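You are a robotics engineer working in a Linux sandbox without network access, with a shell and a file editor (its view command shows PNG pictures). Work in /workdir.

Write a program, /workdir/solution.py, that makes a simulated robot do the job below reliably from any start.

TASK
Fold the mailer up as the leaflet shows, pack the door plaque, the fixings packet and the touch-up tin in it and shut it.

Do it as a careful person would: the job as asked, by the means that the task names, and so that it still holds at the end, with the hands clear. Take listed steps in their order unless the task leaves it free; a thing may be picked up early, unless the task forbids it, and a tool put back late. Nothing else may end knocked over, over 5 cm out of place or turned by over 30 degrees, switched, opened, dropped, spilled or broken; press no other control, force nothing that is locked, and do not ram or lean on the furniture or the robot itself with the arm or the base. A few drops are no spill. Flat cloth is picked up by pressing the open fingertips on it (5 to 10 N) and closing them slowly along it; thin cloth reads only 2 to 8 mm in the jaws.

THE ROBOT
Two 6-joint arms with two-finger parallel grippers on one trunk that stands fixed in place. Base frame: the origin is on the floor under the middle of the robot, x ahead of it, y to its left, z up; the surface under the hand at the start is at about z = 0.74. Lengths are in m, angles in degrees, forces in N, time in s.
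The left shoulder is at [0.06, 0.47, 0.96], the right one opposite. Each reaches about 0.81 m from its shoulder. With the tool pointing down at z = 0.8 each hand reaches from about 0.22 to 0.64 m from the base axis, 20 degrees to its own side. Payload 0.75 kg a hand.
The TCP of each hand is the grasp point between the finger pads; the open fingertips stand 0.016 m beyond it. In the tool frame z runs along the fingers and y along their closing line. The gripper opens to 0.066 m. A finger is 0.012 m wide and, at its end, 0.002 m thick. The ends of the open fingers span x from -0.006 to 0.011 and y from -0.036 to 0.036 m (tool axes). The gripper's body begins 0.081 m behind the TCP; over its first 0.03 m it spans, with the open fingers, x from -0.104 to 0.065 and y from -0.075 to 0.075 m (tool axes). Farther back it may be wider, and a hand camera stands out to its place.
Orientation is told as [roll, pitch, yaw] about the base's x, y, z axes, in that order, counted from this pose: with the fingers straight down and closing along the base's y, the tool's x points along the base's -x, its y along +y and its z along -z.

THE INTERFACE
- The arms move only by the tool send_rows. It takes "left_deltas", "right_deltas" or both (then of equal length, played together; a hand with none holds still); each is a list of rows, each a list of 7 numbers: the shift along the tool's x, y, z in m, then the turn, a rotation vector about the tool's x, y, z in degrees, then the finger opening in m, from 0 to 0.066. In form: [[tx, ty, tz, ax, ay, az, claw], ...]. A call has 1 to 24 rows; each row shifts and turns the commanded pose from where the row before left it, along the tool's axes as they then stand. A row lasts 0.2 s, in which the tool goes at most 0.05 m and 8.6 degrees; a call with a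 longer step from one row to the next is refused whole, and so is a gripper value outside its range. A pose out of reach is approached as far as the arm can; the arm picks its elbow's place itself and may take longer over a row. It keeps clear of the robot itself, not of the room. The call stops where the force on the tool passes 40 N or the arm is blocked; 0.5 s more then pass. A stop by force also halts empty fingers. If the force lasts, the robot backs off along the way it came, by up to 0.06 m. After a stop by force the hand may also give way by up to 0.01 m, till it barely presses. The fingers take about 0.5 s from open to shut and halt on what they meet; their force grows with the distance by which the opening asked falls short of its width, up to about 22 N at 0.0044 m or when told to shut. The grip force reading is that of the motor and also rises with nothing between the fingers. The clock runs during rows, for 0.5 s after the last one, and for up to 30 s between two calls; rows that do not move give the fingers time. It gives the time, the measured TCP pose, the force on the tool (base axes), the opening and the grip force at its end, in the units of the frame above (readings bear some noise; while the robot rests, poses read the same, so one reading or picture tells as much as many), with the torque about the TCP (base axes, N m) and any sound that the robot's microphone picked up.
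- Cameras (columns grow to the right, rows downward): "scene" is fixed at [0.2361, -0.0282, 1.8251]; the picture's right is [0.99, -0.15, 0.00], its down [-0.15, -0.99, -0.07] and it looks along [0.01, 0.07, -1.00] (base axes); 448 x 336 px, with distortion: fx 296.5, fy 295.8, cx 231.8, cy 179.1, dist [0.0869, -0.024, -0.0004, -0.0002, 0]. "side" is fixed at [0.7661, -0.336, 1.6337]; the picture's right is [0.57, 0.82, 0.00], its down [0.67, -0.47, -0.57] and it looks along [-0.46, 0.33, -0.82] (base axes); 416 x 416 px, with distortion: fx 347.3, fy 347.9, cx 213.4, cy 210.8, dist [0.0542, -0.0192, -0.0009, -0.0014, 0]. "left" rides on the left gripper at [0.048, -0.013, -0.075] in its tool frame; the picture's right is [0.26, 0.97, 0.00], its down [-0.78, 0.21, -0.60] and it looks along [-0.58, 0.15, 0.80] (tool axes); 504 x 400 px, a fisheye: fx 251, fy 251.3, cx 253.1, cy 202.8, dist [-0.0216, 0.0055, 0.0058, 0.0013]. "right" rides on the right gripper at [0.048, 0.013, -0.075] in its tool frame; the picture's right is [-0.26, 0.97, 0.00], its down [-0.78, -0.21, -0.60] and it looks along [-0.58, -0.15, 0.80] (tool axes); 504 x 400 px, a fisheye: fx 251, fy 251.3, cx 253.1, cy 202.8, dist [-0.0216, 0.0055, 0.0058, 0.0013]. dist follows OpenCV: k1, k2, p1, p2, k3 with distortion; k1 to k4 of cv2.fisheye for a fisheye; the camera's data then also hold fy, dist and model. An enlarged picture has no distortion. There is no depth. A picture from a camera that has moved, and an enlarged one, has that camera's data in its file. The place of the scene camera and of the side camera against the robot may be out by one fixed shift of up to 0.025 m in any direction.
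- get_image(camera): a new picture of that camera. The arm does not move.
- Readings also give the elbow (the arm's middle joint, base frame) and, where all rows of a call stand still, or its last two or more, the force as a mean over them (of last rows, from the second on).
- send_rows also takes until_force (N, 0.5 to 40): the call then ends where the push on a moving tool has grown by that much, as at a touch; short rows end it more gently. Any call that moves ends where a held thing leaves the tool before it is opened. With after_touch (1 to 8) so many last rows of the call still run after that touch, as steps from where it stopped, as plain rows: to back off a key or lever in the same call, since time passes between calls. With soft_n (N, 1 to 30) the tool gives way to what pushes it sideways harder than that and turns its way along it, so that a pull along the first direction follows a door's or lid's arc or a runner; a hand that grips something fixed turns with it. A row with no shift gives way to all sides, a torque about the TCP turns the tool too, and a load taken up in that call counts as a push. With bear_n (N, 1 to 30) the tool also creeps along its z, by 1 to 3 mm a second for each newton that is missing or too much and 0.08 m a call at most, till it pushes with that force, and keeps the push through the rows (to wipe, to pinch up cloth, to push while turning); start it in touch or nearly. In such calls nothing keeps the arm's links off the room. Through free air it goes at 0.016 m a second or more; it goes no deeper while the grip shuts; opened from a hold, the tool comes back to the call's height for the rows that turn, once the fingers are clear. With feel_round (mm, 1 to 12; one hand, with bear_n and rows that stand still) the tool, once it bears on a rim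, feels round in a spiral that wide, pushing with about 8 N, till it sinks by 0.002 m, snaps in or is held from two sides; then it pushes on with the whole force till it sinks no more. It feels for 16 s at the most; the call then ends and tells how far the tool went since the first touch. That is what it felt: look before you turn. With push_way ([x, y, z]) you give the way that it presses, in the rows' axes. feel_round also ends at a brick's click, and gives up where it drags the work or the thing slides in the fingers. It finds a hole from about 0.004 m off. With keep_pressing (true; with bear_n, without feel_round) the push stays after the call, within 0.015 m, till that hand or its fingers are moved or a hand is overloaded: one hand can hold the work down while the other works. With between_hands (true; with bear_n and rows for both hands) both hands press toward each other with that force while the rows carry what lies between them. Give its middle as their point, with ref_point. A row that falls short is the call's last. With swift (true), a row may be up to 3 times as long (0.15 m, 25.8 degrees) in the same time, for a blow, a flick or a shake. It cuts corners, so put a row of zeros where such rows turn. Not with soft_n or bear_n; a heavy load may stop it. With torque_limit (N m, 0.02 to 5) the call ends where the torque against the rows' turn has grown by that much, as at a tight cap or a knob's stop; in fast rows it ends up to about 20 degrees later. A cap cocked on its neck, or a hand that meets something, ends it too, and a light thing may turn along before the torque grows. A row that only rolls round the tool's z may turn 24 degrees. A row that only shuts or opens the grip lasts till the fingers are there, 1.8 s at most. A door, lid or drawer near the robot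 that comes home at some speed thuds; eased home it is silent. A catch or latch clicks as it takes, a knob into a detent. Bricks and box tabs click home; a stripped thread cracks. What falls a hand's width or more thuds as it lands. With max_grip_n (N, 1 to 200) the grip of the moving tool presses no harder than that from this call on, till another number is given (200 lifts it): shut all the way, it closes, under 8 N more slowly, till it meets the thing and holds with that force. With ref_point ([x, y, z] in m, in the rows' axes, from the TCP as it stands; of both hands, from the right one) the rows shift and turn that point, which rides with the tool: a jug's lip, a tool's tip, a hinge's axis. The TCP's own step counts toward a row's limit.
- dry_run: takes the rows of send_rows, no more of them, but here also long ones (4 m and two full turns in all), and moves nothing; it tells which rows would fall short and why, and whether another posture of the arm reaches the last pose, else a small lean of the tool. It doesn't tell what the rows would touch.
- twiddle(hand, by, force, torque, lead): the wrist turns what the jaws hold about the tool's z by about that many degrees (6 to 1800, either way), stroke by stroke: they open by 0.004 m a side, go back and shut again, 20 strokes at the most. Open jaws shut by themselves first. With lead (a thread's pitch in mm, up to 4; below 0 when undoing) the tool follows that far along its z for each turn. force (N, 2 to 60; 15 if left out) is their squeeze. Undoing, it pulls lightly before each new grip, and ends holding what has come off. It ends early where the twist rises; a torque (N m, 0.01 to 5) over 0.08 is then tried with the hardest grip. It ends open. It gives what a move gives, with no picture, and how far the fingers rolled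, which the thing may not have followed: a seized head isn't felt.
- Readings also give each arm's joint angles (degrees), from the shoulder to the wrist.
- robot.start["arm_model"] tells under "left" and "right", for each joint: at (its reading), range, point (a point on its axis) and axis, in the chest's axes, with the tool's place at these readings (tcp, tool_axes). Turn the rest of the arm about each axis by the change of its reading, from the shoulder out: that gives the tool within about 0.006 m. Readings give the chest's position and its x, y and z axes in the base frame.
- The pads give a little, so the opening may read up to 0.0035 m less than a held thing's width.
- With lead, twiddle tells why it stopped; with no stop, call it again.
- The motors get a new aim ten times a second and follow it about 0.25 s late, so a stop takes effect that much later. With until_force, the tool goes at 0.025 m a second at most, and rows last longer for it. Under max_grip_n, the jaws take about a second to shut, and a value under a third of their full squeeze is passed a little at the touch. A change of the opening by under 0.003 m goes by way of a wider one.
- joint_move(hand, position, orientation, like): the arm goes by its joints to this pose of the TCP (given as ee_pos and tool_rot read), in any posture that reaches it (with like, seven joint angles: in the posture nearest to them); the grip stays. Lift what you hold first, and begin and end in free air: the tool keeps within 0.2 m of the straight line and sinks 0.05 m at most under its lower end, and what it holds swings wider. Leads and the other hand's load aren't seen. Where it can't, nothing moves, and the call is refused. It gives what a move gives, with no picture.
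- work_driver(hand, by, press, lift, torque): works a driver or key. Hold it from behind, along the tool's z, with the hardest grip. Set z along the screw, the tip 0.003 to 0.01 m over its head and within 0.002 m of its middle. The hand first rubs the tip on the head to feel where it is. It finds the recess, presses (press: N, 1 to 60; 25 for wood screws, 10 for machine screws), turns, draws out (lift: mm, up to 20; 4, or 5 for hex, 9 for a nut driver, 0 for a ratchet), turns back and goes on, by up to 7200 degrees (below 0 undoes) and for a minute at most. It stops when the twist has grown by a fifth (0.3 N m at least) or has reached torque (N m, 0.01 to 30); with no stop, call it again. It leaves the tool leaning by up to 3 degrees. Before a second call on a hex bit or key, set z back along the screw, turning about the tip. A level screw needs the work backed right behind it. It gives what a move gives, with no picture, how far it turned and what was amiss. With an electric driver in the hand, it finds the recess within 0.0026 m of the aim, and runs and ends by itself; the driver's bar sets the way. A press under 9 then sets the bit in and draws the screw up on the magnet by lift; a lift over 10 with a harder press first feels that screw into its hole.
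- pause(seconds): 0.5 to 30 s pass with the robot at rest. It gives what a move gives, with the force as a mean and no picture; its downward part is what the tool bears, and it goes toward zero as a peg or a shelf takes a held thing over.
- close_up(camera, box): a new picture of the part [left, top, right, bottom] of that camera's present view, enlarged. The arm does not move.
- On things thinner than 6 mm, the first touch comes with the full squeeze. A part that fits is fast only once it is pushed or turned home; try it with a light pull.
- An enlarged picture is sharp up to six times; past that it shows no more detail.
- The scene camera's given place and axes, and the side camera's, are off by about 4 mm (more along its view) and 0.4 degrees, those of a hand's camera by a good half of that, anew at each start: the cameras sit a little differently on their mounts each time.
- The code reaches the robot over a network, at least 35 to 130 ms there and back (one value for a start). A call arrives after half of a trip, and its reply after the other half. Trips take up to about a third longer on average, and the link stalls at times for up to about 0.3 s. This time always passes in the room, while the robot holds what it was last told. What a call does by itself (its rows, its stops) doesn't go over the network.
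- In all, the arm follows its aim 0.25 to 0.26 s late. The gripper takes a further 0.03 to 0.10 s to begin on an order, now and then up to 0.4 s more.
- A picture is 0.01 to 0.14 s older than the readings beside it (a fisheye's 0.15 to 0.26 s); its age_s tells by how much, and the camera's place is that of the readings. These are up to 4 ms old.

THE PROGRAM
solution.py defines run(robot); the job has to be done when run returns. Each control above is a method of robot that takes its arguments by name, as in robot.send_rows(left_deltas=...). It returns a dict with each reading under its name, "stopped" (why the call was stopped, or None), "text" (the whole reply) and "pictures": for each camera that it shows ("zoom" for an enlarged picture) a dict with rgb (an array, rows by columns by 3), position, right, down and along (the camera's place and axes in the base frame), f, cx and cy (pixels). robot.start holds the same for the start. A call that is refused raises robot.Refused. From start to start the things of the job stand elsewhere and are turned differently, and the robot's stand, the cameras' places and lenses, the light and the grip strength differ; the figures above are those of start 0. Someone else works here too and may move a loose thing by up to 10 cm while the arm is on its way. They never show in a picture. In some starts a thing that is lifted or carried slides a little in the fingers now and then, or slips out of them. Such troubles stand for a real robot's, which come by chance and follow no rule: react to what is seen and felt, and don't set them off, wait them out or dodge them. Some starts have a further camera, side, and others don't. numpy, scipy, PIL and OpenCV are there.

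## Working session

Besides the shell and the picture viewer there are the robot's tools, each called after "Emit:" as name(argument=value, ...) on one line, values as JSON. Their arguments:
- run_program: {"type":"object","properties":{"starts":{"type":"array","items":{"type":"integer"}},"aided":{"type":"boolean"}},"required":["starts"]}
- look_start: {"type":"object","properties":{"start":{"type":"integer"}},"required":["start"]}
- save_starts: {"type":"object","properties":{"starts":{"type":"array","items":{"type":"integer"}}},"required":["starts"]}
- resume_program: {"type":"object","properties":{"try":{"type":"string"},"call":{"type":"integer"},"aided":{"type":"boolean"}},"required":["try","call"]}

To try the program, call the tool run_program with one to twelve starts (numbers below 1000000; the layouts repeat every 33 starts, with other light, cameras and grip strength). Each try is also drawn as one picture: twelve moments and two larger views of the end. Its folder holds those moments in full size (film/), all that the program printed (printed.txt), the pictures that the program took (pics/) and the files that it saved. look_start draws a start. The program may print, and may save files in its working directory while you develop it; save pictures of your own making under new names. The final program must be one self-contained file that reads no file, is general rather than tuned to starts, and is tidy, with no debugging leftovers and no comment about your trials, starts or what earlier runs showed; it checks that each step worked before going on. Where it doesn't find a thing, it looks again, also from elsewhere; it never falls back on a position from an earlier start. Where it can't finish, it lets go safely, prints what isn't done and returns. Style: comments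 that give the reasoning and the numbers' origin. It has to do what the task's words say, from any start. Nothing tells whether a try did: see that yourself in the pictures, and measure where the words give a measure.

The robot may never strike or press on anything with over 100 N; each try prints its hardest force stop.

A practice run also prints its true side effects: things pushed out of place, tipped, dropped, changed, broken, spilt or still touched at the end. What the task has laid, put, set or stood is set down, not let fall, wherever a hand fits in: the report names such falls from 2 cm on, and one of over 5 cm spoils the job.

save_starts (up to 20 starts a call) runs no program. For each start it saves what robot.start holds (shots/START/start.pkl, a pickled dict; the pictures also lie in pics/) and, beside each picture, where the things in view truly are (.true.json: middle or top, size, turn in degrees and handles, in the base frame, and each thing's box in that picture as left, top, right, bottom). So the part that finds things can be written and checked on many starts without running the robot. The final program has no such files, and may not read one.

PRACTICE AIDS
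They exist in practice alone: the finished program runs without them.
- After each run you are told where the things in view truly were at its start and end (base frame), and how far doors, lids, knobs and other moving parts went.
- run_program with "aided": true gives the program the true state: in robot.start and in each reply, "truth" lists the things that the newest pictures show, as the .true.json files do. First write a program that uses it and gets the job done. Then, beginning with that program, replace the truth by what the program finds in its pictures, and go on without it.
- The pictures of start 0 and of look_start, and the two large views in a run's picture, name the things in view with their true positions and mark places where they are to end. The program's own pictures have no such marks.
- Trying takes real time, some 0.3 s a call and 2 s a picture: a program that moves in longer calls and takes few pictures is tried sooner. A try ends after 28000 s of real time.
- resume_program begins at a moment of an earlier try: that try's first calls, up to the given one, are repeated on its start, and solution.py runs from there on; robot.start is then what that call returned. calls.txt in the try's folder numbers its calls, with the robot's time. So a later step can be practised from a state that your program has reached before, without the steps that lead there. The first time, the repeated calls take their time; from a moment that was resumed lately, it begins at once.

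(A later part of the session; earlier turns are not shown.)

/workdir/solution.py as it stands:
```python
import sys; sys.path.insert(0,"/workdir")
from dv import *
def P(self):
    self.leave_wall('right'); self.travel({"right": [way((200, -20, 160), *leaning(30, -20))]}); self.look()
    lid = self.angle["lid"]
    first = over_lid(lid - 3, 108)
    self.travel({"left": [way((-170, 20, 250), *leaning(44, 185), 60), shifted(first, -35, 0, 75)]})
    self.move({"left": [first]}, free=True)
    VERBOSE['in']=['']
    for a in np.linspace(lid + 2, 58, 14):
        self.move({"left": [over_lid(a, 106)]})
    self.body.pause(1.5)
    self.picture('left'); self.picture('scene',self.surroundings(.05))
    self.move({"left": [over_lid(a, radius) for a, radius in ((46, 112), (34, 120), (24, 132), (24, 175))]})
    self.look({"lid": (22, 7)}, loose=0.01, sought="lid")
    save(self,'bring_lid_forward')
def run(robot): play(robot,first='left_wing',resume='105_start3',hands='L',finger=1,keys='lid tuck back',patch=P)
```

```bash
cd /workdir; ls; wc -l src/*.py; cat tools/go.sh; cat tools/build.sh
```

```text
__pycache__
cache
chk.py
core.py
dev.py
dry.py
dry2.py
dv.py
har.py
lib0.py
old_stages.py
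pics
prog.py
runs
shots
solution.py
src
stages.py
start0
tools
view
vis.py
vis2.py
  376 src/p1_base.py
  376 src/p2_sight.py
   66 src/p3_items.py
  252 src/p4_poses.py
  615 src/p5_job.py
 1685 total
#!/bin/bash
# usage: go.sh "python kwargs for play"
cd /workdir; tools/build.sh || exit 1
printf 'import sys; sys.path.insert(0,"/workdir")\nfrom dv import *\ndef run(robot): play(robot,%s)\n' "$1" > solution.py; python3 -c "import solution"
#!/bin/bash
cd /workdir && cat src/p*.py > prog.py && python3 -c "import prog"
```

```bash
cd /workdir; cat src/p1_base.py
```

```text
"""Fold the mailer as its leaflet shows, pack the three things in it and shut it.

Card springs back, so each crease is bent beyond its final angle while the other hand holds the
mailer. Between the steps a model of the mailer (its place and hinge angles) is fitted to the
pictures; this aims the next step and tells whether the last one worked.

The mailer's frame is in mm: X to the right, Y from the front wall toward the lid, z up, with the
origin under the middle of the floor. The base frame is in m. Angles are in degrees unless they
belong to a joint, a rotation vector or a yaw.
"""
import time
from collections import namedtuple

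import cv2
import numpy as np
from scipy.optimize import least_squares
from scipy.spatial.transform import Rotation

HANDS = ("left", "right")
SIDE = {"left": -1, "right": 1}             # sign of X on each hand's side of the mailer
TABLE = 0.74
MAX_OPEN = 0.066
R_DOWN = np.diag([-1.0, 1.0, -1.0])         # tool axes at roll = pitch = yaw = 0
TIP = np.array([0.003, 0.0, 0.0163])        # middle of the shut fingers' end, in the tool frame
EX, EY, EZ = np.eye(3)

# A waypoint: TCP, tool axes, opening (None keeps it) and the force that the fingertips shall give.
Way = namedtuple("Way", "p R grip push", defaults=(None, np.zeros(3)))


class Trouble(Exception):
    """A step did not work."""


# ---------------------------------------------------------------------------------- geometry

def rot(v):
    return cv2.Rodrigues(np.asarray(v, float))[0]


def turn(axis, degrees):
    return rot(axis * np.radians(degrees))


def rotvec(R):
    return Rotation.from_matrix(R).as_rotvec()


def unit(v):
    return np.asarray(v, float) / np.linalg.norm(v)


def cos(degrees):
    return np.cos(np.radians(degrees))


def sin(degrees):
    return np.sin(np.radians(degrees))


def frame(z, y):
    """Tool axes with the fingers along z, closing as nearly along y as they can."""
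    z = unit(z)
    y = unit(np.asarray(y, float) - z * np.dot(y, z))
    return np.stack([np.cross(y, z), y, z], 1)


def project(cam, points):
    """Pixels of points in the base frame."""
    d = np.atleast_2d(points) - cam["position"]
    x, y, z = d @ cam["right"], d @ cam["down"], d @ cam["along"]
    if cam.get("model") == "fisheye":
        r = np.hypot(x, y) + 1e-12
        a = np.minimum(np.arctan2(r, z), 1.5)
        scale = a * (1 + a * a * np.polyval(cam["dist"][::-1], a * a)) / r
        u, v = x * scale, y * scale
    else:
        u, v = x / np.maximum(z, 1e-3), y / np.maximum(z, 1e-3)
        if cam.get("model") == "radial":
            k1, k2, p1, p2, k3 = cam["dist"]
            r2 = np.minimum(u * u + v * v, 1.5)
            s = 1 + k1 * r2 + k2 * r2**2 + k3 * r2**3
            u, v = (u * s + 2 * p1 * u * v + p2 * (r2 + 2 * u * u),
                    v * s + p1 * (r2 + 2 * v * v) + 2 * p2 * u * v)
    return np.stack([cam["f"] * u + cam["cx"], cam.get("fy", cam["f"]) * v + cam["cy"]], 1)


def carried(cam, R, t):
    """The camera after the rigid motion x -> R x + t."""
    return dict(cam, position=R @ cam["position"] + t, **{k: R @ cam[k] for k in ("right", "down", "along")})


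def nudged(cam, x, about=None):
    """The camera turned by x[:3] about a point (its own place, if none) and shifted by x[3:]."""
    about = cam["position"] if about is None else about
    R = rot(x[:3])
    return carried(cam, R, about - R @ about + x[3:])


class Place:
    """A frame that lies on the table; its own coordinates are in mm."""

    def __init__(self, x, y, yaw):
        self.xyr = np.array([x, y, yaw], float)
        self.origin, self.yaw, self.R = np.array([x, y, TABLE]), yaw, rot([0, 0, yaw])

    def point(self, local):
        return self.origin + np.asarray(local, float) @ self.R.T / 1000

    def local(self, point):
        return (point - self.origin) @ self.R * 1000

    def world(self, w):
        return w and Way(self.point(w.p), self.R @ w.R, w.grip, self.R @ w.push)

    def own(self, w):
        return Way(self.local(w.p), self.R.T @ w.R, w.grip, self.R.T @ w.push)

    def path(self, goal, step):
        """Places from here to the goal; a point 0.15 m off the origin goes about `step` each time."""
        d = goal.xyr - self.xyr
        n = 1 + int(max(np.hypot(*d[:2]), 0.15 * abs(d[2])) / step)
        return [Place(*(self.xyr + d * (i + 1) / n)) for i in range(n)]

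    def near(self, other, distance, degrees):
        d = other.xyr - self.xyr
        return np.hypot(*d[:2]) < distance and abs(d[2]) < np.radians(degrees)


# -------------------------------------------------------------------------------------- arms

JOINTS = [0, 1, 3, 4, 5, 6]                 # the third of the seven readings is no real joint
# Measured on the joints: how far each trails its aim when last driven down or up (friction and
# sag), and its stiffness in N m per radian, which turns a wanted force into an offset of the aim.
LAG = np.radians([[-0.15, -1.85, -0.3, -0.1, -0.3, -0.3], [0.15, 0.25, 0.65, 0.3, 0.1, 0.1]])
STIFFNESS = np.array([140.0, 170, 250, 70, 100, 30])


class Arm:
    """One arm: where it truly is, and which rows bring it to a wanted pose."""

    # Spread of the errors in `self.errors`: six joint zeros, shift (3) and tilt (2) of the arm's
    # foot, turn (3) and shift (3) of the camera on its mount.
    SPREAD = np.r_[0.03, 0.02, 0.02, 0.07, 0.07, 0.05, [0.01] * 3, [0.002] * 2, [0.003] * 3, [0.0025] * 3]

    def __init__(self, name, start):
        model = start["arm_model"][name]
        chest, axes = np.array(start["chest position"]), np.array(start["chest axes"]).T
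        self.name = name
        self.at = np.radians(model["at"])[JOINTS]
        self.limits = np.radians(model["range"])[JOINTS]
        self.axes = [axes @ unit(model["axis"][j]) for j in JOINTS]
        self.points = [chest + axes @ model["point"][j] for j in JOINTS]
        self.tcp = chest + axes @ model["tcp"]
        self.tool = Rotation.from_matrix(axes @ np.array(model["tool_axes"]).T).as_matrix()
        self.errors = np.zeros(len(self.SPREAD))
        self.lag = LAG.copy()
        self.read(start)
        self.resync()
        self.grip = min(self.opening, MAX_OPEN)

    def nominal(self, q):
        """TCP, tool axes and Jacobian as the robot itself reckons them."""
        R, t, axes, points = np.eye(3), np.zeros(3), [], []
        for axis, point, angle in zip(self.axes, self.points, q - self.at):
            axis, point = R @ axis, R @ point + t
            Q = rot(axis * angle)
            R, t = Q @ R, Q @ (t - point) + point
            axes.append(axis)
            points.append(point)
        p = R @ self.tcp + t
        return p, R @ self.tool, np.vstack([np.transpose(axes), np.cross(axes, p - np.array(points)).T])

    def actual(self, q, errors=None):
        """The same with the arm's errors taken into account."""
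        e = self.errors if errors is None else errors
        p, R, J = self.nominal(q + e[:6])
        Q = rot([e[9], e[10], 0])
        return self.points[1] + Q @ (p - self.points[1]) + e[6:9], Q @ R, J

    def solve(self, p, R, q, model=None):
        """Joint angles near q for a pose, or None."""
        for _ in range(40):
            p1, R1, J = (model or self.actual)(q)
            e = np.r_[rotvec(R @ R1.T), p - p1]
            if np.abs(e).max() < 1e-5:
                return q
            dq = np.linalg.solve(J.T @ J + 1e-6 * np.eye(6), J.T @ e)
            q = q + dq * min(1, 0.3 / np.abs(dq).max())
        return None

    def posture(self, p, R):
        """Joint angles for a pose with the wrist bent the usual way, wherever the arm is now."""
        for wrist in ([0, 0], [0.8, -0.5], [-0.8, -0.5]):
            q = self.solve(p, R, self.at + [0, 0.3, 0, *wrist, 0])
            if q is not None:
                if np.sin(q[4]) < 0:
                    q = q + [0, 0, 0, np.pi, -2 * q[4], np.pi]
                return (q + np.pi) % (2 * np.pi) - np.pi
        return None

    def allows(self, q, margin=0.0):
        return q is not None and np.all(q > self.limits[:, 0] + margin) and np.all(q < self.limits[:, 1] - margin)

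    def read(self, reply):
        R = Rotation.from_euler("xyz", reply[self.name + "_tool_rot"], degrees=True).as_matrix() @ R_DOWN
        self.reading = (np.array(reply[self.name + "_ee_pos"]), R)
        self.opening = reply[self.name + "_opening"]
        # The pose is told more finely than the joint angles, so these are refined from it.
        q = np.radians(reply[self.name + "_joint angles"])[JOINTS]
        fine = self.solve(*self.reading, q, self.nominal)
        self.q = fine if fine is not None and np.abs(fine - q).max() < 0.01 else q

    def resync(self):
        """After a stop the robot goes on from the measured pose."""
        self.aim, self.goal_q = self.reading, self.q.copy()
        self.sense, self.bend, self.push = np.zeros(6), np.zeros(6), np.zeros(3)

    @property
    def pose(self):
        return Way(*self.actual(self.q)[:2], self.opening)

    @property
    def goal(self):
        return Way(*self.actual(self.goal_q)[:2], self.grip, self.push)

    def mounted(self, cam):
        """The data of a picture just taken, in the tool's frame."""
        p, R = self.reading
        return carried(cam, R.T, -R.T @ p)

    def camera(self, mounted, q=None, errors=None):
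        """Where the hand's camera truly is."""
        e = self.errors if errors is None else errors
        p, R, _ = self.actual(self.q if q is None else q, e)
        return carried(nudged(mounted, e[11:]), R, p)

    def row(self, q, grip, push):
        """The row that brings the joints to q: it aims past q by their lag and by the push."""
        _, R, J = self.nominal(q)
        bend = J.T @ np.r_[np.cross(R @ TIP, push), push] / STIFFNESS
        self.sense = np.clip(self.sense + (q + bend - self.goal_q - self.bend) / np.radians(0.15), -1, 1)
        self.goal_q, self.grip, self.push, self.bend = q, grip, push, bend
        lag = self.lag[0] + (self.lag[1] - self.lag[0]) * (self.sense + 1) / 2
        lag[1] *= np.hypot(*(self.aim[0] - self.points[1])[:2]) / 0.5      # the shoulder's grows with the reach
        (p0, R0), self.aim = self.aim, self.nominal(q + bend + lag)[:2]
        return np.r_[R0.T @ (self.aim[0] - p0), np.degrees(rotvec(R0.T @ self.aim[1])), grip]

    def learn(self, joints, gain):
        """Correct the lag of these joints by what they have just missed in free air."""
        for j in np.flatnonzero(joints & (np.abs(self.sense) > 0.99)):
            self.lag[int(self.sense[j] > 0), j] += gain * np.clip(self.goal_q[j] - self.q[j], -0.015, 0.015)
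        self.lag = np.clip(self.lag, LAG - 0.025, LAG + 0.025)
        self.lag[1] = np.maximum(self.lag[1], self.lag[0] + 0.4 * (LAG[1] - LAG[0]))


class Body:
    """Moves both arms along waypoints in the base frame. A waypoint None waits for one row."""

    def __init__(self, robot):
        self.robot = robot
        self.arm = {h: Arm(h, robot.start) for h in HANDS}
        self.clicks, self.just_moved = 0, False

    def take(self, reply):
        self.just_moved = True
        for arm in self.arm.values():
            arm.read(reply)
        self.clicks += sum(line.count("click") for line in reply["text"].split("\n") if "heard" in line)
        return reply

    def pause(self, seconds):
        self.take(self.robot.pause(seconds=seconds))

    def move(self, ways, step=0.025, free=False):
        """Go in straight lines; the hands pass their n-th waypoints together."""
        now = {h: self.arm[h].goal for h in ways}
        q = {h: self.arm[h].goal_q for h in ways}
        plan = {h: [] for h in ways}
        for i in range(max(map(len, ways.values()))):
            to = {h: (w[i] if i < len(w) else None) or now[h] for h, w in ways.items()}
            spin = {h: rotvec(now[h].R.T @ to[h].R) for h in ways}
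            # At most `step`, 6.5 degrees and 3 N a row.
            n = int(np.ceil(max(max(1, np.linalg.norm(to[h].p - now[h].p) / step, np.degrees(np.linalg.norm(spin[h])) / 6.5,
                                    np.linalg.norm(to[h].push - now[h].push) / 3) for h in ways) - 1e-3))
            for h in ways:
                a, b = now[h], to[h]
                now[h] = b = b._replace(grip=a.grip if b.grip is None else min(b.grip, MAX_OPEN))
                for t in np.arange(1, n + 1) / n:
                    q[h] = self.arm[h].solve(a.p + (b.p - a.p) * t, a.R @ rot(spin[h] * t), q[h])
                    if not self.arm[h].allows(q[h]):
                        raise Trouble(f"the {h} hand cannot reach {np.round(b.p, 3)}")
                    plan[h].append((q[h], b.grip, a.push + (b.push - a.push) * t))
        self.send(plan, free)

    def travel(self, ways, straight=False):
        """Go evenly in the joints through free air, so that the wrist unwinds on the way.

        With `straight` the TCP keeps to straight lines meanwhile.
        """
        now = {h: (self.arm[h].goal_q, self.arm[h].grip) for h in ways}
        plan = {h: [] for h in ways}
        for i in range(max(map(len, ways.values()))):
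            to = dict(now)
            for h, w in ways.items():
                if i < len(w) and w[i]:
                    q = self.arm[h].posture(w[i].p, w[i].R)
                    if not self.arm[h].allows(q):
                        raise Trouble(f"the {h} hand cannot reach {np.round(w[i].p, 3)}")
                    to[h] = (q, now[h][1] if w[i].grip is None else w[i].grip)
            n = 1 + int(max(np.max(np.degrees(np.abs(to[h][0] - now[h][0])) / [4, 4, 5, 8, 7, 8]) for h in ways))
            for h in ways:
                arm, first, last = self.arm[h], now[h][0], to[h][0]
                for t in np.arange(1, n + 1) / n:
                    q = first + (last - first) * t
                    if straight:
                        level = arm.solve(arm.actual(first)[0] * (1 - t) + arm.actual(last)[0] * t, arm.actual(q)[1], q)
                        q = level if arm.allows(level) and np.abs(level - q).max() < 0.5 else q
                    plan[h].append((q, to[h][1], np.zeros(3)))
            now = to
        self.send(plan)

    def send(self, plan, free=False, eased=0):
        """Play a plan: for each hand a list of (joint angles, opening, push)."""
        before = {h: self.arm[h].q for h in plan}
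        rows, owner = {h: [] for h in plan}, []
        for i, steps in enumerate(zip(*plan.values())):
            new = [self.arm[h].row(*s) for h, s in zip(plan, steps)]
            # A change of lag or push can lengthen a row beyond 0.05 m or 8.6 degrees; split it then.
            n = 1 + int(max(max(np.linalg.norm(d[:3]) / 0.048, np.linalg.norm(d[3:6]) / 8.4) for d in new))
            owner += [i] * n
            for h, d in zip(plan, new):
                rows[h] += [np.r_[d[:3] @ rot(np.radians(d[3:6]) * k / n) / n, d[3:6] / n, d[6]].tolist() for k in range(n)]
        for k in range(0, len(owner), 24):
            reply = self.take(self.robot.send_rows(**{h + "_deltas": rows[h][k:k + 24] for h in rows}))
            if reply["stopped"] or "out of reach" in reply["text"]:
                return self.go_on(plan, owner[k:], reply, eased)
        if free:
            for h, steps in plan.items():
                last = steps[-1][0] - (steps[-2][0] if len(steps) > 1 else before[h])
                self.arm[h].learn((np.abs(self.arm[h].q - before[h]) > np.radians(0.3)) & (np.abs(last) > np.radians(0.1)), 0.4)

    def go_on(self, plan, owner, reply, eased):
        """Finish a plan that was stopped for a harmless reason, or raise Trouble."""
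        held = {h: (a.goal_q, a.grip, a.push) for h, a in self.arm.items()}
        for arm in self.arm.values():
            arm.resync()
        why = reply["stopped"] or "out of reach"
        if "stopped in row " not in reply["text"]:
            raise Trouble(why)
        first = owner[int(reply["text"].split("stopped in row ")[1].split()[0]) - 1]
        count = len(next(iter(plan.values())))
        rest = {h: plan[h][first:] if h in plan else [held[h]] * (count - first) for h in HANDS}
        # Card that springs out of the fingers ends the call too; the steps' own checks judge that.
        if "left the tool" in reply["text"]:
            return self.send(rest, eased=eased)
        # The force reading holds the joints' friction, so a wanted push alone can trip the 40 N stop.
        if eased < 2 and max(np.linalg.norm(steps[0][2]) for steps in rest.values()) > 8:
            return self.send({h: [(q, g, 0.75 * f) for q, g, f in steps] for h, steps in rest.items()}, eased=eased + 1)
        raise Trouble(why)

    def error(self, hand):
        return self.arm[hand].pose.p - self.arm[hand].goal.p

    def settle(self, *hands):
        """In free air, bring the hands to within 0.8 mm of their goals."""
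        for _ in range(3):
            late = [self.arm[h] for h in hands if np.linalg.norm(self.error(h)) > 0.0008]
            if not late:
                return
            for arm in late:
                e = arm.goal_q - arm.q
                off = np.abs(e) > np.radians([0.05, 0.05, 0.08, 0.15, 0.12, 0.3])
                arm.learn(off & (e * arm.sense > 0), 0.9)
                arm.sense = np.where(off, np.sign(e), arm.sense)
            self.send({arm.name: [(arm.goal_q, arm.grip, arm.push)] * 2 for arm in late})
```

```bash
cd /workdir; cat src/p2_sight.py; cat src/p3_items.py
```

```text
# ------------------------------------------------------------------------------ the mailer's model

class Panel:
    """A stiff piece of the 3 mm card, drawn as it lies in the flat blank."""

    def __init__(self, parent, pivot, axis, outline):
        self.parent, self.pivot, self.axis = parent, np.array([*pivot, 0.0]), np.array([*axis, 0.0])
        outline = np.array(outline, np.float32)
        outline = outline if cv2.contourArea(outline, True) > 0 else outline[::-1].copy()
        self.corner = outline.min(0) - 2
        self.mask = np.zeros(np.ceil(outline.max(0) + 2 - self.corner).astype(int)[::-1], np.uint8)
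        cv2.fillPoly(self.mask, [np.round(outline - self.corner).astype(np.int32)], 1)
        self.outline, self.points, self.normals = [], [], []
        for a, b in zip(outline, np.roll(outline, -1, 0)):
            d, length = b - a, np.linalg.norm(b - a)
            self.outline += [[*(a + d * t), 0] for t in np.arange(0, 1, 1 / np.ceil(length / 30))]
            for t in (np.arange(length // 6) + 0.5) / max(length // 6, 1):
                self.points.append([*(a + d * t), 0])
                self.normals.append([d[1] / length, -d[0] / length, 0])
        self.outline, self.points, self.normals = map(np.array, (self.outline, self.points, self.normals))

    def covers(self, points):
        i = np.round(points[:, :2] - self.corner).astype(int)
        i = np.clip(i, 0, np.array(self.mask.shape[::-1]) - 1)
        return self.mask[i[:, 1], i[:, 0]] > 0


def make_panels():
    """The blank's panels, measured in enlarged pictures. A hinge's angle is 0 when flat and grows inward."""
    def both(half):
        return half + [(-x, y) for x, y in half[::-1]]

    notch = [(11 * cos(a), -118.7 + 11 * sin(a)) for a in (67, 45, 22, 0)]
    tuck = [(77, 223.6)] + [(55 + 22 * cos(a), 260 + 22 * sin(a)) for a in (0, 22, 45, 67, 90)]
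    panels = {
        "floor": Panel(None, (0, 0), (0, 0), both([(93.3, -54), (93.3, 54)])),
        "front": Panel("floor", (0, -54), (-1, 0), both(notch + [(89.9, -118.7), (89.9, -54)])),
        "back": Panel("floor", (0, 54), (1, 0), both([(89.9, 54), (89.9, 118.9)])),
        "lid": Panel("back", (0, 118.9), (1, 0), both([(82, 118.9), (82, 223.6)])),
        "tuck": Panel("lid", (0, 223.6), (1, 0), both(tuck)),
    }
    ear = [(89.9, 57.2), (135.5, 57.2), (139, 61), (139, 100.4), (114.5, 114.7), (89.9, 116)]
    inner = [(165.2, -50), (226.8, -48), (226.8, -39), (230.2, -36.5), (230.2, -20), (226.8, -17.5)]
    wing = [(82, 122), (90, 122.3), (96.5, 124.8), (109.3, 132.6), (118.6, 141), (128.3, 152.5),
            (137.3, 165.4), (137.3, 196.5), (82, 217)]
    for h, s in SIDE.items():
        for name, parent, outline in (
                ("outer", "floor", [(93.3, -54), (98, -55), (158.3, -55), (158.3, 55), (98, 55), (93.3, 54)]),
                ("top", f"{h} outer", [(158.3, -50.5), (165.2, -50.5), (165.2, 50.5), (158.3, 50.5)]),
                ("inner", f"{h} top", inner + [(x, -y) for x, y in inner[::-1]]),
                ("back ear", "back", ear),
                ("front ear", "front", [(x, -y) for x, y in ear]),
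                ("wing", "lid", wing)):
            panels[f"{h} {name}"] = Panel(parent, (s * outline[0][0], 0), (0, -s), [(s * x, y) for x, y in outline])
    for panel in panels.values():       # a cut edge has no card next to it in the blank
        beyond = panel.points + 1.5 * panel.normals
        panel.cut = ~np.any([other.covers(beyond) for other in panels.values() if other is not panel], 0)
    return panels


PANELS = make_panels()


def folded(angles):
    """For each panel the turn and shift that take it from the flat blank to its place."""
    placed = {"floor": (np.eye(3), np.array([0, 0, 1.5]))}
    for name, panel in PANELS.items():
        if panel.parent:
            R, t = placed[panel.parent]
            Q = turn(panel.axis, angles.get(name, 0.0))
            placed[name] = (R @ Q, R @ (panel.pivot - Q @ panel.pivot) + t)
    return placed


def outlines(placed):
    return [PANELS[name].outline @ R.T + t for name, (R, t) in placed.items()]


def hits(eye, points, placed):
    """Distance from the eye to the first card on the ray through each point."""
    rays = (points - eye) / np.linalg.norm(points - eye, axis=1, keepdims=True)
    first = np.full(len(points), np.inf)
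    for name, (R, t) in placed.items():
        e, d = (eye - t) @ R, rays @ R
        s = np.clip(-e[2] / (d[:, 2] + 1e-9), -1, 5000)
        first = np.where((s > 0) & PANELS[name].covers(e + d * s[:, None]), np.minimum(first, s), first)
    return first


def visible_edges(eye, placed):
    """Where the white of the card ends, as seen from `eye`: panel names, points, directions away from the white.

    It ends at the outline against the table, and on both sides of a cut edge, which is dark.
    """
    names, local, outward, world, beyond, rim, far = [], [], [], [], [], [], []
    for name, (R, t) in placed.items():
        panel, e = PANELS[name], (eye - t) @ R
        rays = (e - panel.points) / np.linalg.norm(e - panel.points, axis=1, keepdims=True)
        shows_rim = panel.cut & (np.sum(rays * panel.normals, 1) > 0.25)
        for is_far, keep in ((False, np.abs(rays[:, 2]) > 0.08), (True, shows_rim)):
            lift = (-1.5 if is_far else 1.5) * np.sign(e[2]) * EZ
            p = panel.points[keep] + lift
            away = np.tile(-lift / 1.5, (len(p), 1)) if is_far else panel.normals[keep]
            names += [name] * len(p)
            far += [is_far] * len(p)
            local.append(p)
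            outward.append(away)
            rim.append(shows_rim[keep])
            world.append(p @ R.T + t)
            beyond.append((p + 3 * panel.normals[keep] + 2 * lift * is_far) @ R.T + t)
    local, outward, world, beyond = map(np.vstack, (local, outward, world, beyond))
    names, far, rim = np.array(names), np.array(far), np.concatenate(rim)
    distance = np.linalg.norm(world - eye, axis=1)
    on_card = np.isfinite(hits(eye, beyond, placed))
    keep = (hits(eye, world, placed) > distance - 5) & np.where(far, on_card, rim | ~on_card)
    return names[keep], local[keep], outward[keep]


def on_panels(names, local, placed):
    index = {name: i for i, name in enumerate(placed)}
    i = [index[name] for name in names]
    R, t = (np.array(part)[i] for part in zip(*placed.values()))
    return np.einsum("nij,nj->ni", R, local) + t


# ----------------------------------------------------------------------------- fitting to pictures

def sample(image, uv):
    """The image at pixels (rows of them); NaN outside."""
    return cv2.remap(image, uv.astype(np.float32), None, cv2.INTER_LINEAR,
                     borderMode=cv2.BORDER_CONSTANT, borderValue=float("nan"))


def fill(cam, polygons, shape, scale=1.0):
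    """Mask of polygons in the base frame, in a picture shrunk by `scale`."""
    mask = np.zeros(shape[:2], np.uint8)
    uv = np.clip((project(cam, np.vstack(polygons)) + 0.5) * scale - 0.5, -2000, 2000)
    for part in np.split(np.round(uv * 8).astype(np.int32), np.cumsum([len(p) for p in polygons])[:-1]):
        cv2.fillPoly(mask, [part], 1, shift=3)
    return mask


def gauss_newton(residuals, x, spread, scale, rounds=3):
    """Robust least squares with a prior of x = 0 +- spread. Gives x, the residuals and their information on x."""
    for _ in range(rounds):
        r = residuals(x)
        J = np.stack([(residuals(x + d) - r) / d.sum() for d in np.diag(spread * 1e-3)], 1)
        w = 1 / (1 + (r / scale) ** 2) ** 2
        H = J.T @ (J * w[:, None])
        x = x - np.linalg.solve(H + np.diag(spread**-2), J.T @ (w * r) + x / spread**2)
    return x, residuals(x), H


def climb(score, x, spread, sizes=(1.5, 0.75, 0.35)):
    """Raise a score that has no gradient by trying ever smaller steps along each unknown."""
    best = score(x)
    for size in sizes:
        for _ in range(4):
            before = best
            for d in np.diag(spread * size):
                for trial in (x + d, x - d):
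                    value = score(trial)
                    if value > best:
                        best, x = value, trial
                        break
            if best == before:
                break
    return x, best


class View:
    """A picture sorted into card (+1), table and other coloured things (-1) and the dark robot (0)."""

    SHRINK = 0.5

    def __init__(self, cam, place, angles, doubt, white=None):
        self.cam, self.doubt = cam, np.repeat(doubt, 3)     # how far the camera may be turned and shifted
        rgb = cv2.GaussianBlur(cam["rgb"].astype(np.float32), (0, 0), 0.7) + 4
        if white is None:       # the brightest part of where the mailer is expected tells what white looks like
            near = fill(cam, [place.point(p) for p in outlines(folded(angles))], rgb.shape) > 0
            near = near if near.sum() > 500 else np.ones_like(near)
            low = rgb.min(2)
            white = np.median(rgb[near & (low >= 0.85 * np.percentile(low[near], 97))], 0)
        self.white, self.colour = white, rgb / white
        self.light, high = self.colour.min(2), self.colour.max(2)
        tint = 1 - self.light / high
        self.card = ((tint < 0.24) & (self.light > 0.45)).astype(np.float32) - ((tint > 0.3) & (high > 0.2))
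        self.small = cv2.resize(self.card, None, fx=self.SHRINK, fy=self.SHRINK, interpolation=cv2.INTER_AREA)
        dark = ((self.light < 0.4) & (tint < 0.3) | (high < 0.15)).astype(np.uint8)
        self.hidden = cv2.dilate(cv2.morphologyEx(dark, cv2.MORPH_OPEN, np.ones((7, 7))), np.ones((5, 5))).astype(np.float32)

    def overlap(self, cam, polygons):
        return float(np.sum(self.small * fill(cam, polygons, self.small.shape, self.SHRINK)))

    def match(self, cam, place, placed, radius):
        """Pair the model's visible edge points with the nearest strong end of white, up to `radius` px off."""
        names, local, outward = visible_edges(place.local(cam["position"]), placed)
        along = np.cross(outward, EZ)
        edge_on = np.abs(outward[:, 2]) > 0.5
        for name in set(names[edge_on]):
            panel, these = PANELS[name], edge_on & (names == name)
            nearest = np.linalg.norm(local[these, None, :2] - panel.points[:, :2], axis=2).argmin(1)
            along[these] = np.cross(panel.normals[nearest], EZ)
        points = place.point(on_panels(names, local, placed))
        uv = project(cam, points)
        tangent, away = (project(cam, place.point(on_panels(names, local + d, placed))) - uv for d in (along, outward))
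        normal = tangent[:, ::-1] * [1, -1] / (np.linalg.norm(tangent, axis=1, keepdims=True) + 1e-9)
        normal *= np.sign(np.sum(normal * away, 1))[:, None]
        d = np.arange(-radius - 2, radius + 2.1, 0.5)
        line = uv[:, None] + d[:, None] * normal[:, None]
        light = sample(self.light, line)
        drop = np.nan_to_num((light[:, :-4] - light[:, 4:]) * (light[:, :-4] > 0.45) * (sample(self.hidden, line)[:, 4:] == 0))
        d, i = d[2:-2], np.arange(len(uv))
        j = np.clip(np.argmax(drop * np.exp(-0.5 * (d / radius) ** 2), 1), 1, len(d) - 2)
        a, b, c = drop[i, j - 1], drop[i, j], drop[i, j + 1]
        offset = d[j] + 0.5 * np.clip(0.5 * (a - c) / np.minimum(a - 2 * b + c, -1e-6), -1, 1)
        in_view = (sample(self.hidden, uv[:, None])[:, 0] == 0) & ((points - cam["position"]) @ cam["along"] > 0.02)
        ok = in_view & (b > 0.1)
        return names[ok], local[ok], (uv + offset[:, None] * normal)[ok], normal[ok], names[in_view]


def fit_edges(views, state, x, spread, radii):
    """Fit the unknowns x to the edges; state(x) gives the cameras, the mailer's place and its angles.

    Gives x, the information on it, and for each view the panels of the points that fit and of all in view.
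    """
    for radius in radii:
        cams, place, angles = state(x)
        pairs = [view.match(cam, place, folded(angles), radius) for view, cam in zip(views, cams)]

        def residuals(x):
            cams, place, angles = state(x)
            placed = folded(angles)
            return np.concatenate([np.sum((project(cam, place.point(on_panels(names, local, placed))) - uv) * normal, 1)
                                   for cam, (names, local, uv, normal, _) in zip(cams, pairs)])

        x, r, H = gauss_newton(residuals, x, spread, max(0.8, radius / 4), rounds=2)
    good = np.split(np.abs(r) < 1.2, np.cumsum([len(p[0]) for p in pairs])[:-1])
    return x, H, [(p[0][g], p[4]) for p, g in zip(pairs, good)]


def search(view, place, angles, reach, degrees):
    """The place within `reach` and `degrees` where the model covers the most card; for a camera above."""
    cam, polygons, best = view.cam, outlines(folded(angles)), (-np.inf, place)
    uv = project(cam, place.origin + [[0, 0, 0], [0.01, 0, 0], [0, 0.01, 0]]) * View.SHRINK
    to_table = np.linalg.inv((uv[1:] - uv[0]).T / 0.01)
    n = int(reach / np.linalg.norm(to_table[:, 0]))
    shifts = np.stack(np.meshgrid(*[np.arange(-n, n + 1)] * 2), -1) @ to_table.T
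    padded = np.pad(view.small, n)
    for yaw in place.yaw + np.radians(np.arange(-degrees, degrees + 1, 4)):
        turned = Place(*place.xyr[:2], yaw)
        mask = fill(cam, [turned.point(p) for p in polygons], view.small.shape, View.SHRINK)
        score = cv2.matchTemplate(padded, mask.astype(np.float32), cv2.TM_CCORR)
        score[np.linalg.norm(shifts, axis=2) > reach] = -np.inf
        i = np.unravel_index(score.argmax(), score.shape)
        if score[i] > best[0]:
            best = (score[i], Place(*(place.xyr[:2] + shifts[i]), yaw))
    return best[1]


def edge_score(views, cams, place, angles):
    """How many of the model's edge points lie on an edge in the pictures, less the 3 in 10 that chance gives."""
    placed, total = folded(angles), 0.0
    for view, cam in zip(views, cams):
        names, local, uv, normal, in_view = view.match(cam, place, placed, 3)
        miss = np.sum((project(cam, place.point(on_panels(names, local, placed))) - uv) * normal, 1)
        total += np.sum(np.exp(-miss**2 / 4)) - 0.3 * len(in_view)
    return total


# The share of the edge points in view of the first camera that fit tells whether the mailer was found.
Fit = namedtuple("Fit", "place angles share")


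def track(views, place, angles, doubts, loose, sought=None):
    """Fit the mailer's place (in doubt by `loose` m) and its angles (by 2.5 degrees, unless `doubts` says more)."""
    hinges, angles = list(angles), dict(angles)
    n = 3 + len(hinges)
    spread = np.concatenate([[loose, loose, loose / 0.15], [doubts.get(k, 2.5) for k in hinges]] + [v.doubt for v in views])

    def mailer(x):
        return Place(*(place.xyr + x[:3])), {k: angles[k] + d for k, d in zip(hinges, x[3:])}

    def state(x):
        return ([nudged(v.cam, x[n + 6 * i:n + 6 * i + 6]) for i, v in enumerate(views)], *mailer(x))

    def overlap(x):
        at, bent = mailer(x)
        polygons = [at.point(p) for p in outlines(folded(bent))]
        return sum(v.overlap(v.cam, polygons) for v in views) - 12 * np.sum((x / spread[:n]) ** 2)

    x = np.r_[climb(overlap, np.zeros(n), spread[:n])[0], np.zeros(6 * len(views))]
    x = fit_edges(views, state, x, spread, (8, 6, 4, 3))[0]
    if sought:      # a fold that failed is far from its expected angle, where no fit would find it: try them all
        cams, at, bent = state(x)
        offsets = np.arange(max(-93, -6 - angles[sought]), 40, 3)
        scores = [edge_score(views, cams, at, dict(bent, **{sought: angles[sought] + d})) for d in offsets]
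        angles[sought] += offsets[np.argmax(scores + 4 * np.exp(-(offsets / doubts[sought] / 2) ** 2))]
        x[3 + hinges.index(sought)] = 0
    x, _, seen = fit_edges(views, state, x, spread, (3, 2))
    return Fit(*mailer(x), len(seen[0][0]) / max(len(seen[0][1]), 60))


# ------------------------------------------------------------------------------------ calibration

def locate_camera(view, blank, about):
    """The true pose of a camera from its view of the flat blank: a nudge about `about`, and the information on it."""
    spread, polygons = view.doubt, [blank.point(p) for p in outlines(folded({}))]
    x = climb(lambda x: view.overlap(nudged(view.cam, x, about), polygons) - 30 * np.sum((x / spread) ** 2),
              np.zeros(6), spread, (0.8, 0.4, 0.2, 0.1))[0]
    x, H, [(good, in_view)] = fit_edges([view], lambda x: ([nudged(view.cam, x, about)], blank, {}), x, spread, (14, 10, 7, 5, 3, 2))
    return (x, H) if len(good) > max(50, 0.6 * len(in_view)) else None


def locate_mount(mounted, opening):
    """How a hand's camera sits on its mount, from the outline of the open fingers: a nudge and the information on it."""
    points, along = [], []
    near, far = np.array([7.74, 0, 16.3]), np.array([-1.69, 0, 16.3])      # corners of a finger's end, in mm
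    for s in (1, -1):
        for p, q, ts in ((near, far, np.linspace(0.2, 0.8, 6)),
                         (far, np.array([-17.95, 4.27, -30]), np.linspace(0.06, 0.8, 10)),
                         (np.array([14.47, 14.4, -15]), near + [0, 2.14, 0], np.linspace(0.2, 0.92, 10))):
            points += [((p + (q - p) * t) / 1000 + [0, opening / 2, 0]) * [1, s, 1] for t in ts]
            along += [unit(q - p) * [s, 1, s]] * len(ts)
    points, along, x = np.array(points), np.array(along), np.zeros(6)
    red = cv2.GaussianBlur(np.minimum(mounted["rgb"][..., 0], 150).astype(np.float32), (0, 0), 0.6)
    for radius in (20, 12, 8, 5, 3, 2, 2):
        uv = project(nudged(mounted, x), points)
        tangent = project(nudged(mounted, x), points + along * 1e-4) - uv
        normal = tangent[:, ::-1] * [-1, 1] / np.linalg.norm(tangent, axis=1, keepdims=True)
        d = np.arange(-radius - 1.5, radius + 1.6, 0.25)
        profile = sample(red, uv[:, None] + d[:, None] * normal[:, None])
        rise = profile[:, 12:] - profile[:, :-12]
        target, ok = uv + d[6:-6][rise.argmax(1)][:, None] * normal, rise.max(1) > 15
        x, _, H = gauss_newton(lambda x: np.sum((project(nudged(mounted, x), points) - target) * normal, 1)[ok],
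                               x, 3 * Arm.SPREAD[11:], max(0.5, radius / 5))
    return x, H


def weights(H, turn_floor, shift_floor):
    """A matrix that whitens the error of a nudge; the floors stand for what no picture can resolve."""
    C = np.linalg.inv(H + np.eye(6)) + np.diag(np.repeat([turn_floor, shift_floor], 3) ** 2)
    return np.linalg.cholesky(np.linalg.inv(C)).T


# One hand picture of the blank: the joints, the camera in the tool's frame, where it was found to be
# in the blank's own frame (in m), the TCP there, and the weights of that finding.
Sighting = namedtuple("Sighting", "q mounted found about weights")


def fit_arms(arms, sightings, mounts, blank):
    """Fit both arms' errors and the blank's place to the sightings. Gives that place and the largest misfit."""
    def axes(cam):
        return np.stack([cam["right"], cam["down"], cam["along"]], 1)

    def misfits(x):
        at = Place(*x[-3:])
        for h, errors in zip(HANDS, np.split(x[:-3], 2)):
            for s in sightings[h]:
                cam = carried(arms[h].camera(s.mounted, s.q, errors), at.R.T, -at.R.T @ at.origin)
                Q = axes(s.found) @ axes(cam).T
                yield s.weights @ np.r_[blank.R @ rotvec(Q), blank.R @ (s.found["position"] - s.about - Q @ (cam["position"] - s.about))]

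    def residuals(x):
        out = [(x[-3:] - blank.xyr) / [0.015, 0.015, 0.008]]        # what the fixed camera may be off by
        for h, errors in zip(HANDS, np.split(x[:-3], 2)):
            out += [errors / Arm.SPREAD, mounts[h][1] @ (errors[11:] - mounts[h][0])]
        return np.concatenate(out + [r / (1 + r @ r / 25) ** 0.4 for r in misfits(x)])

    x = np.concatenate([arms[h].errors for h in HANDS] + [blank.xyr])
    x = least_squares(residuals, x, x_scale=np.r_[Arm.SPREAD, Arm.SPREAD, 0.01, 0.01, 0.01], max_nfev=25).x
    for h, errors in zip(HANDS, np.split(x[:-3], 2)):
        arms[h].errors = errors
    return Place(*x[-3:]), [np.linalg.norm(r) for r in misfits(x)]


# --------------------------------------------------------------------------- the things to pack

# Size in mm; the lean of the hand that packs it; where it goes in the mailer (mm) and how it is turned there.
# The plaque covers most of the floor, so the other two go on top of it. Each lean keeps the gripper's
# body off the walls and the lid.
Item = namedtuple("Item", "name hand length width lean berth berth_turn")
ITEM_HEIGHT = 16
ITEMS = (Item("door plaque", "left", 110, 55, -12, (0, -1, 3.5), 0),
         Item("fixings packet", "right", 65, 40, -20, (-31, -3, 19.5), 180),
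         Item("touch-up tin", "right", 46, 46, 10, (32, 0, 19.5), -90))


def item_outline(item, grow=0):
    a, b = item.length / 2 + grow, item.width / 2 + grow
    if a == b:
        return np.array([[a * cos(t), a * sin(t), 0] for t in range(0, 360, 20)])
    return np.array([[a, b, 0], [0, b, 0], [-a, b, 0], [-a, -b, 0], [0, -b, 0], [a, -b, 0]])


def item_evidence(view, item):
    """Maps of the item's own colour (blue, yellow, red), of white (print, glare) and of the brown table."""
    r, g, b = np.log(view.colour).transpose(2, 0, 1)
    own = {"door plaque": (b - r > 0.3) & (b > -2.2),
           "fixings packet": (g - b > 0.22) & (r - g < 0.35 * (g - b) - 0.04) & (g > -1.2),
           "touch-up tin": (r - g > 0.3) & (g - b < 0.3 * (r - g)) & (r > -1.4)}[item.name]
    return own.astype(np.float32), ((view.card > 0) & ~own).astype(np.float32), ((view.card < 0) & ~own).astype(np.float32)


def find_item(view, item, middle, reach, hidden, foot=0.0):
    """The item's place within `reach` (x, y) of `middle` and a score up to 1, or None.

    `hidden` are polygons (the mailer) whose white says nothing; `foot` is the height in mm that it lies at.
    """
    cam, cell = view.cam, 0.002
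    own, white, table = item_evidence(view, item)
    if hidden:
        white *= 1 - cv2.dilate(fill(cam, hidden, white.shape), np.ones((5, 5)))
    xs, ys = (np.arange(m - r - 0.07, m + r + 0.07, cell) for m, r in zip(middle, reach))
    grid = np.stack([*np.meshgrid(xs, ys), np.full((len(ys), len(xs)), TABLE + (foot + ITEM_HEIGHT) / 1000)], -1)
    uv = project(cam, grid.reshape(-1, 3)).reshape(len(ys), len(xs), 2)
    inside, around = (np.nan_to_num(sample(m, uv)) for m in (own + 0.7 * white - table, own + white))
    best = (0.3, None)
    for yaw in np.radians(np.arange(0, 180 if item.length > item.width else 1, 6)):
        shape, wider = np.zeros((2, 81, 81), np.float32)
        for mask, grow in ((shape, 0), (wider, 12)):
            cv2.fillPoly(mask, [np.round((item_outline(item, grow) @ rot([0, 0, yaw]).T)[:, :2] / 1000 / cell + 40).astype(np.int32)], 1)
        ring = wider - shape
        score = (cv2.filter2D(inside, -1, shape / shape.sum()) - cv2.filter2D(around, -1, ring / ring.sum()))[35:-35, 35:-35]
        j, i = np.unravel_index(score.argmax(), score.shape)
        if score[j, i] > best[0]:
            best = (score[j, i], Place(xs[i + 35], ys[j + 35], yaw))
    score, rough = best
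    if rough is None:
        return None
    # The side faces show too, so the fine fit is of the whole body's outline.
    body = np.vstack([item_outline(item) + [0, 0, foot + z] for z in (0, ITEM_HEIGHT)])
    evidence = own + white - table

    def overlap(x):
        hull = cv2.convexHull(np.round(project(cam, Place(*(rough.xyr + x)).point(body)) * 8).astype(np.int32))
        return float(np.sum(evidence * cv2.fillConvexPoly(np.zeros(evidence.shape, np.uint8), hull, 1, shift=3)))

    x = climb(overlap, np.zeros(3), np.array([0.002, 0.002, 0.04]), (1, 0.5, 0.25))[0]
    return Place(*(rough.xyr + x)), score
```

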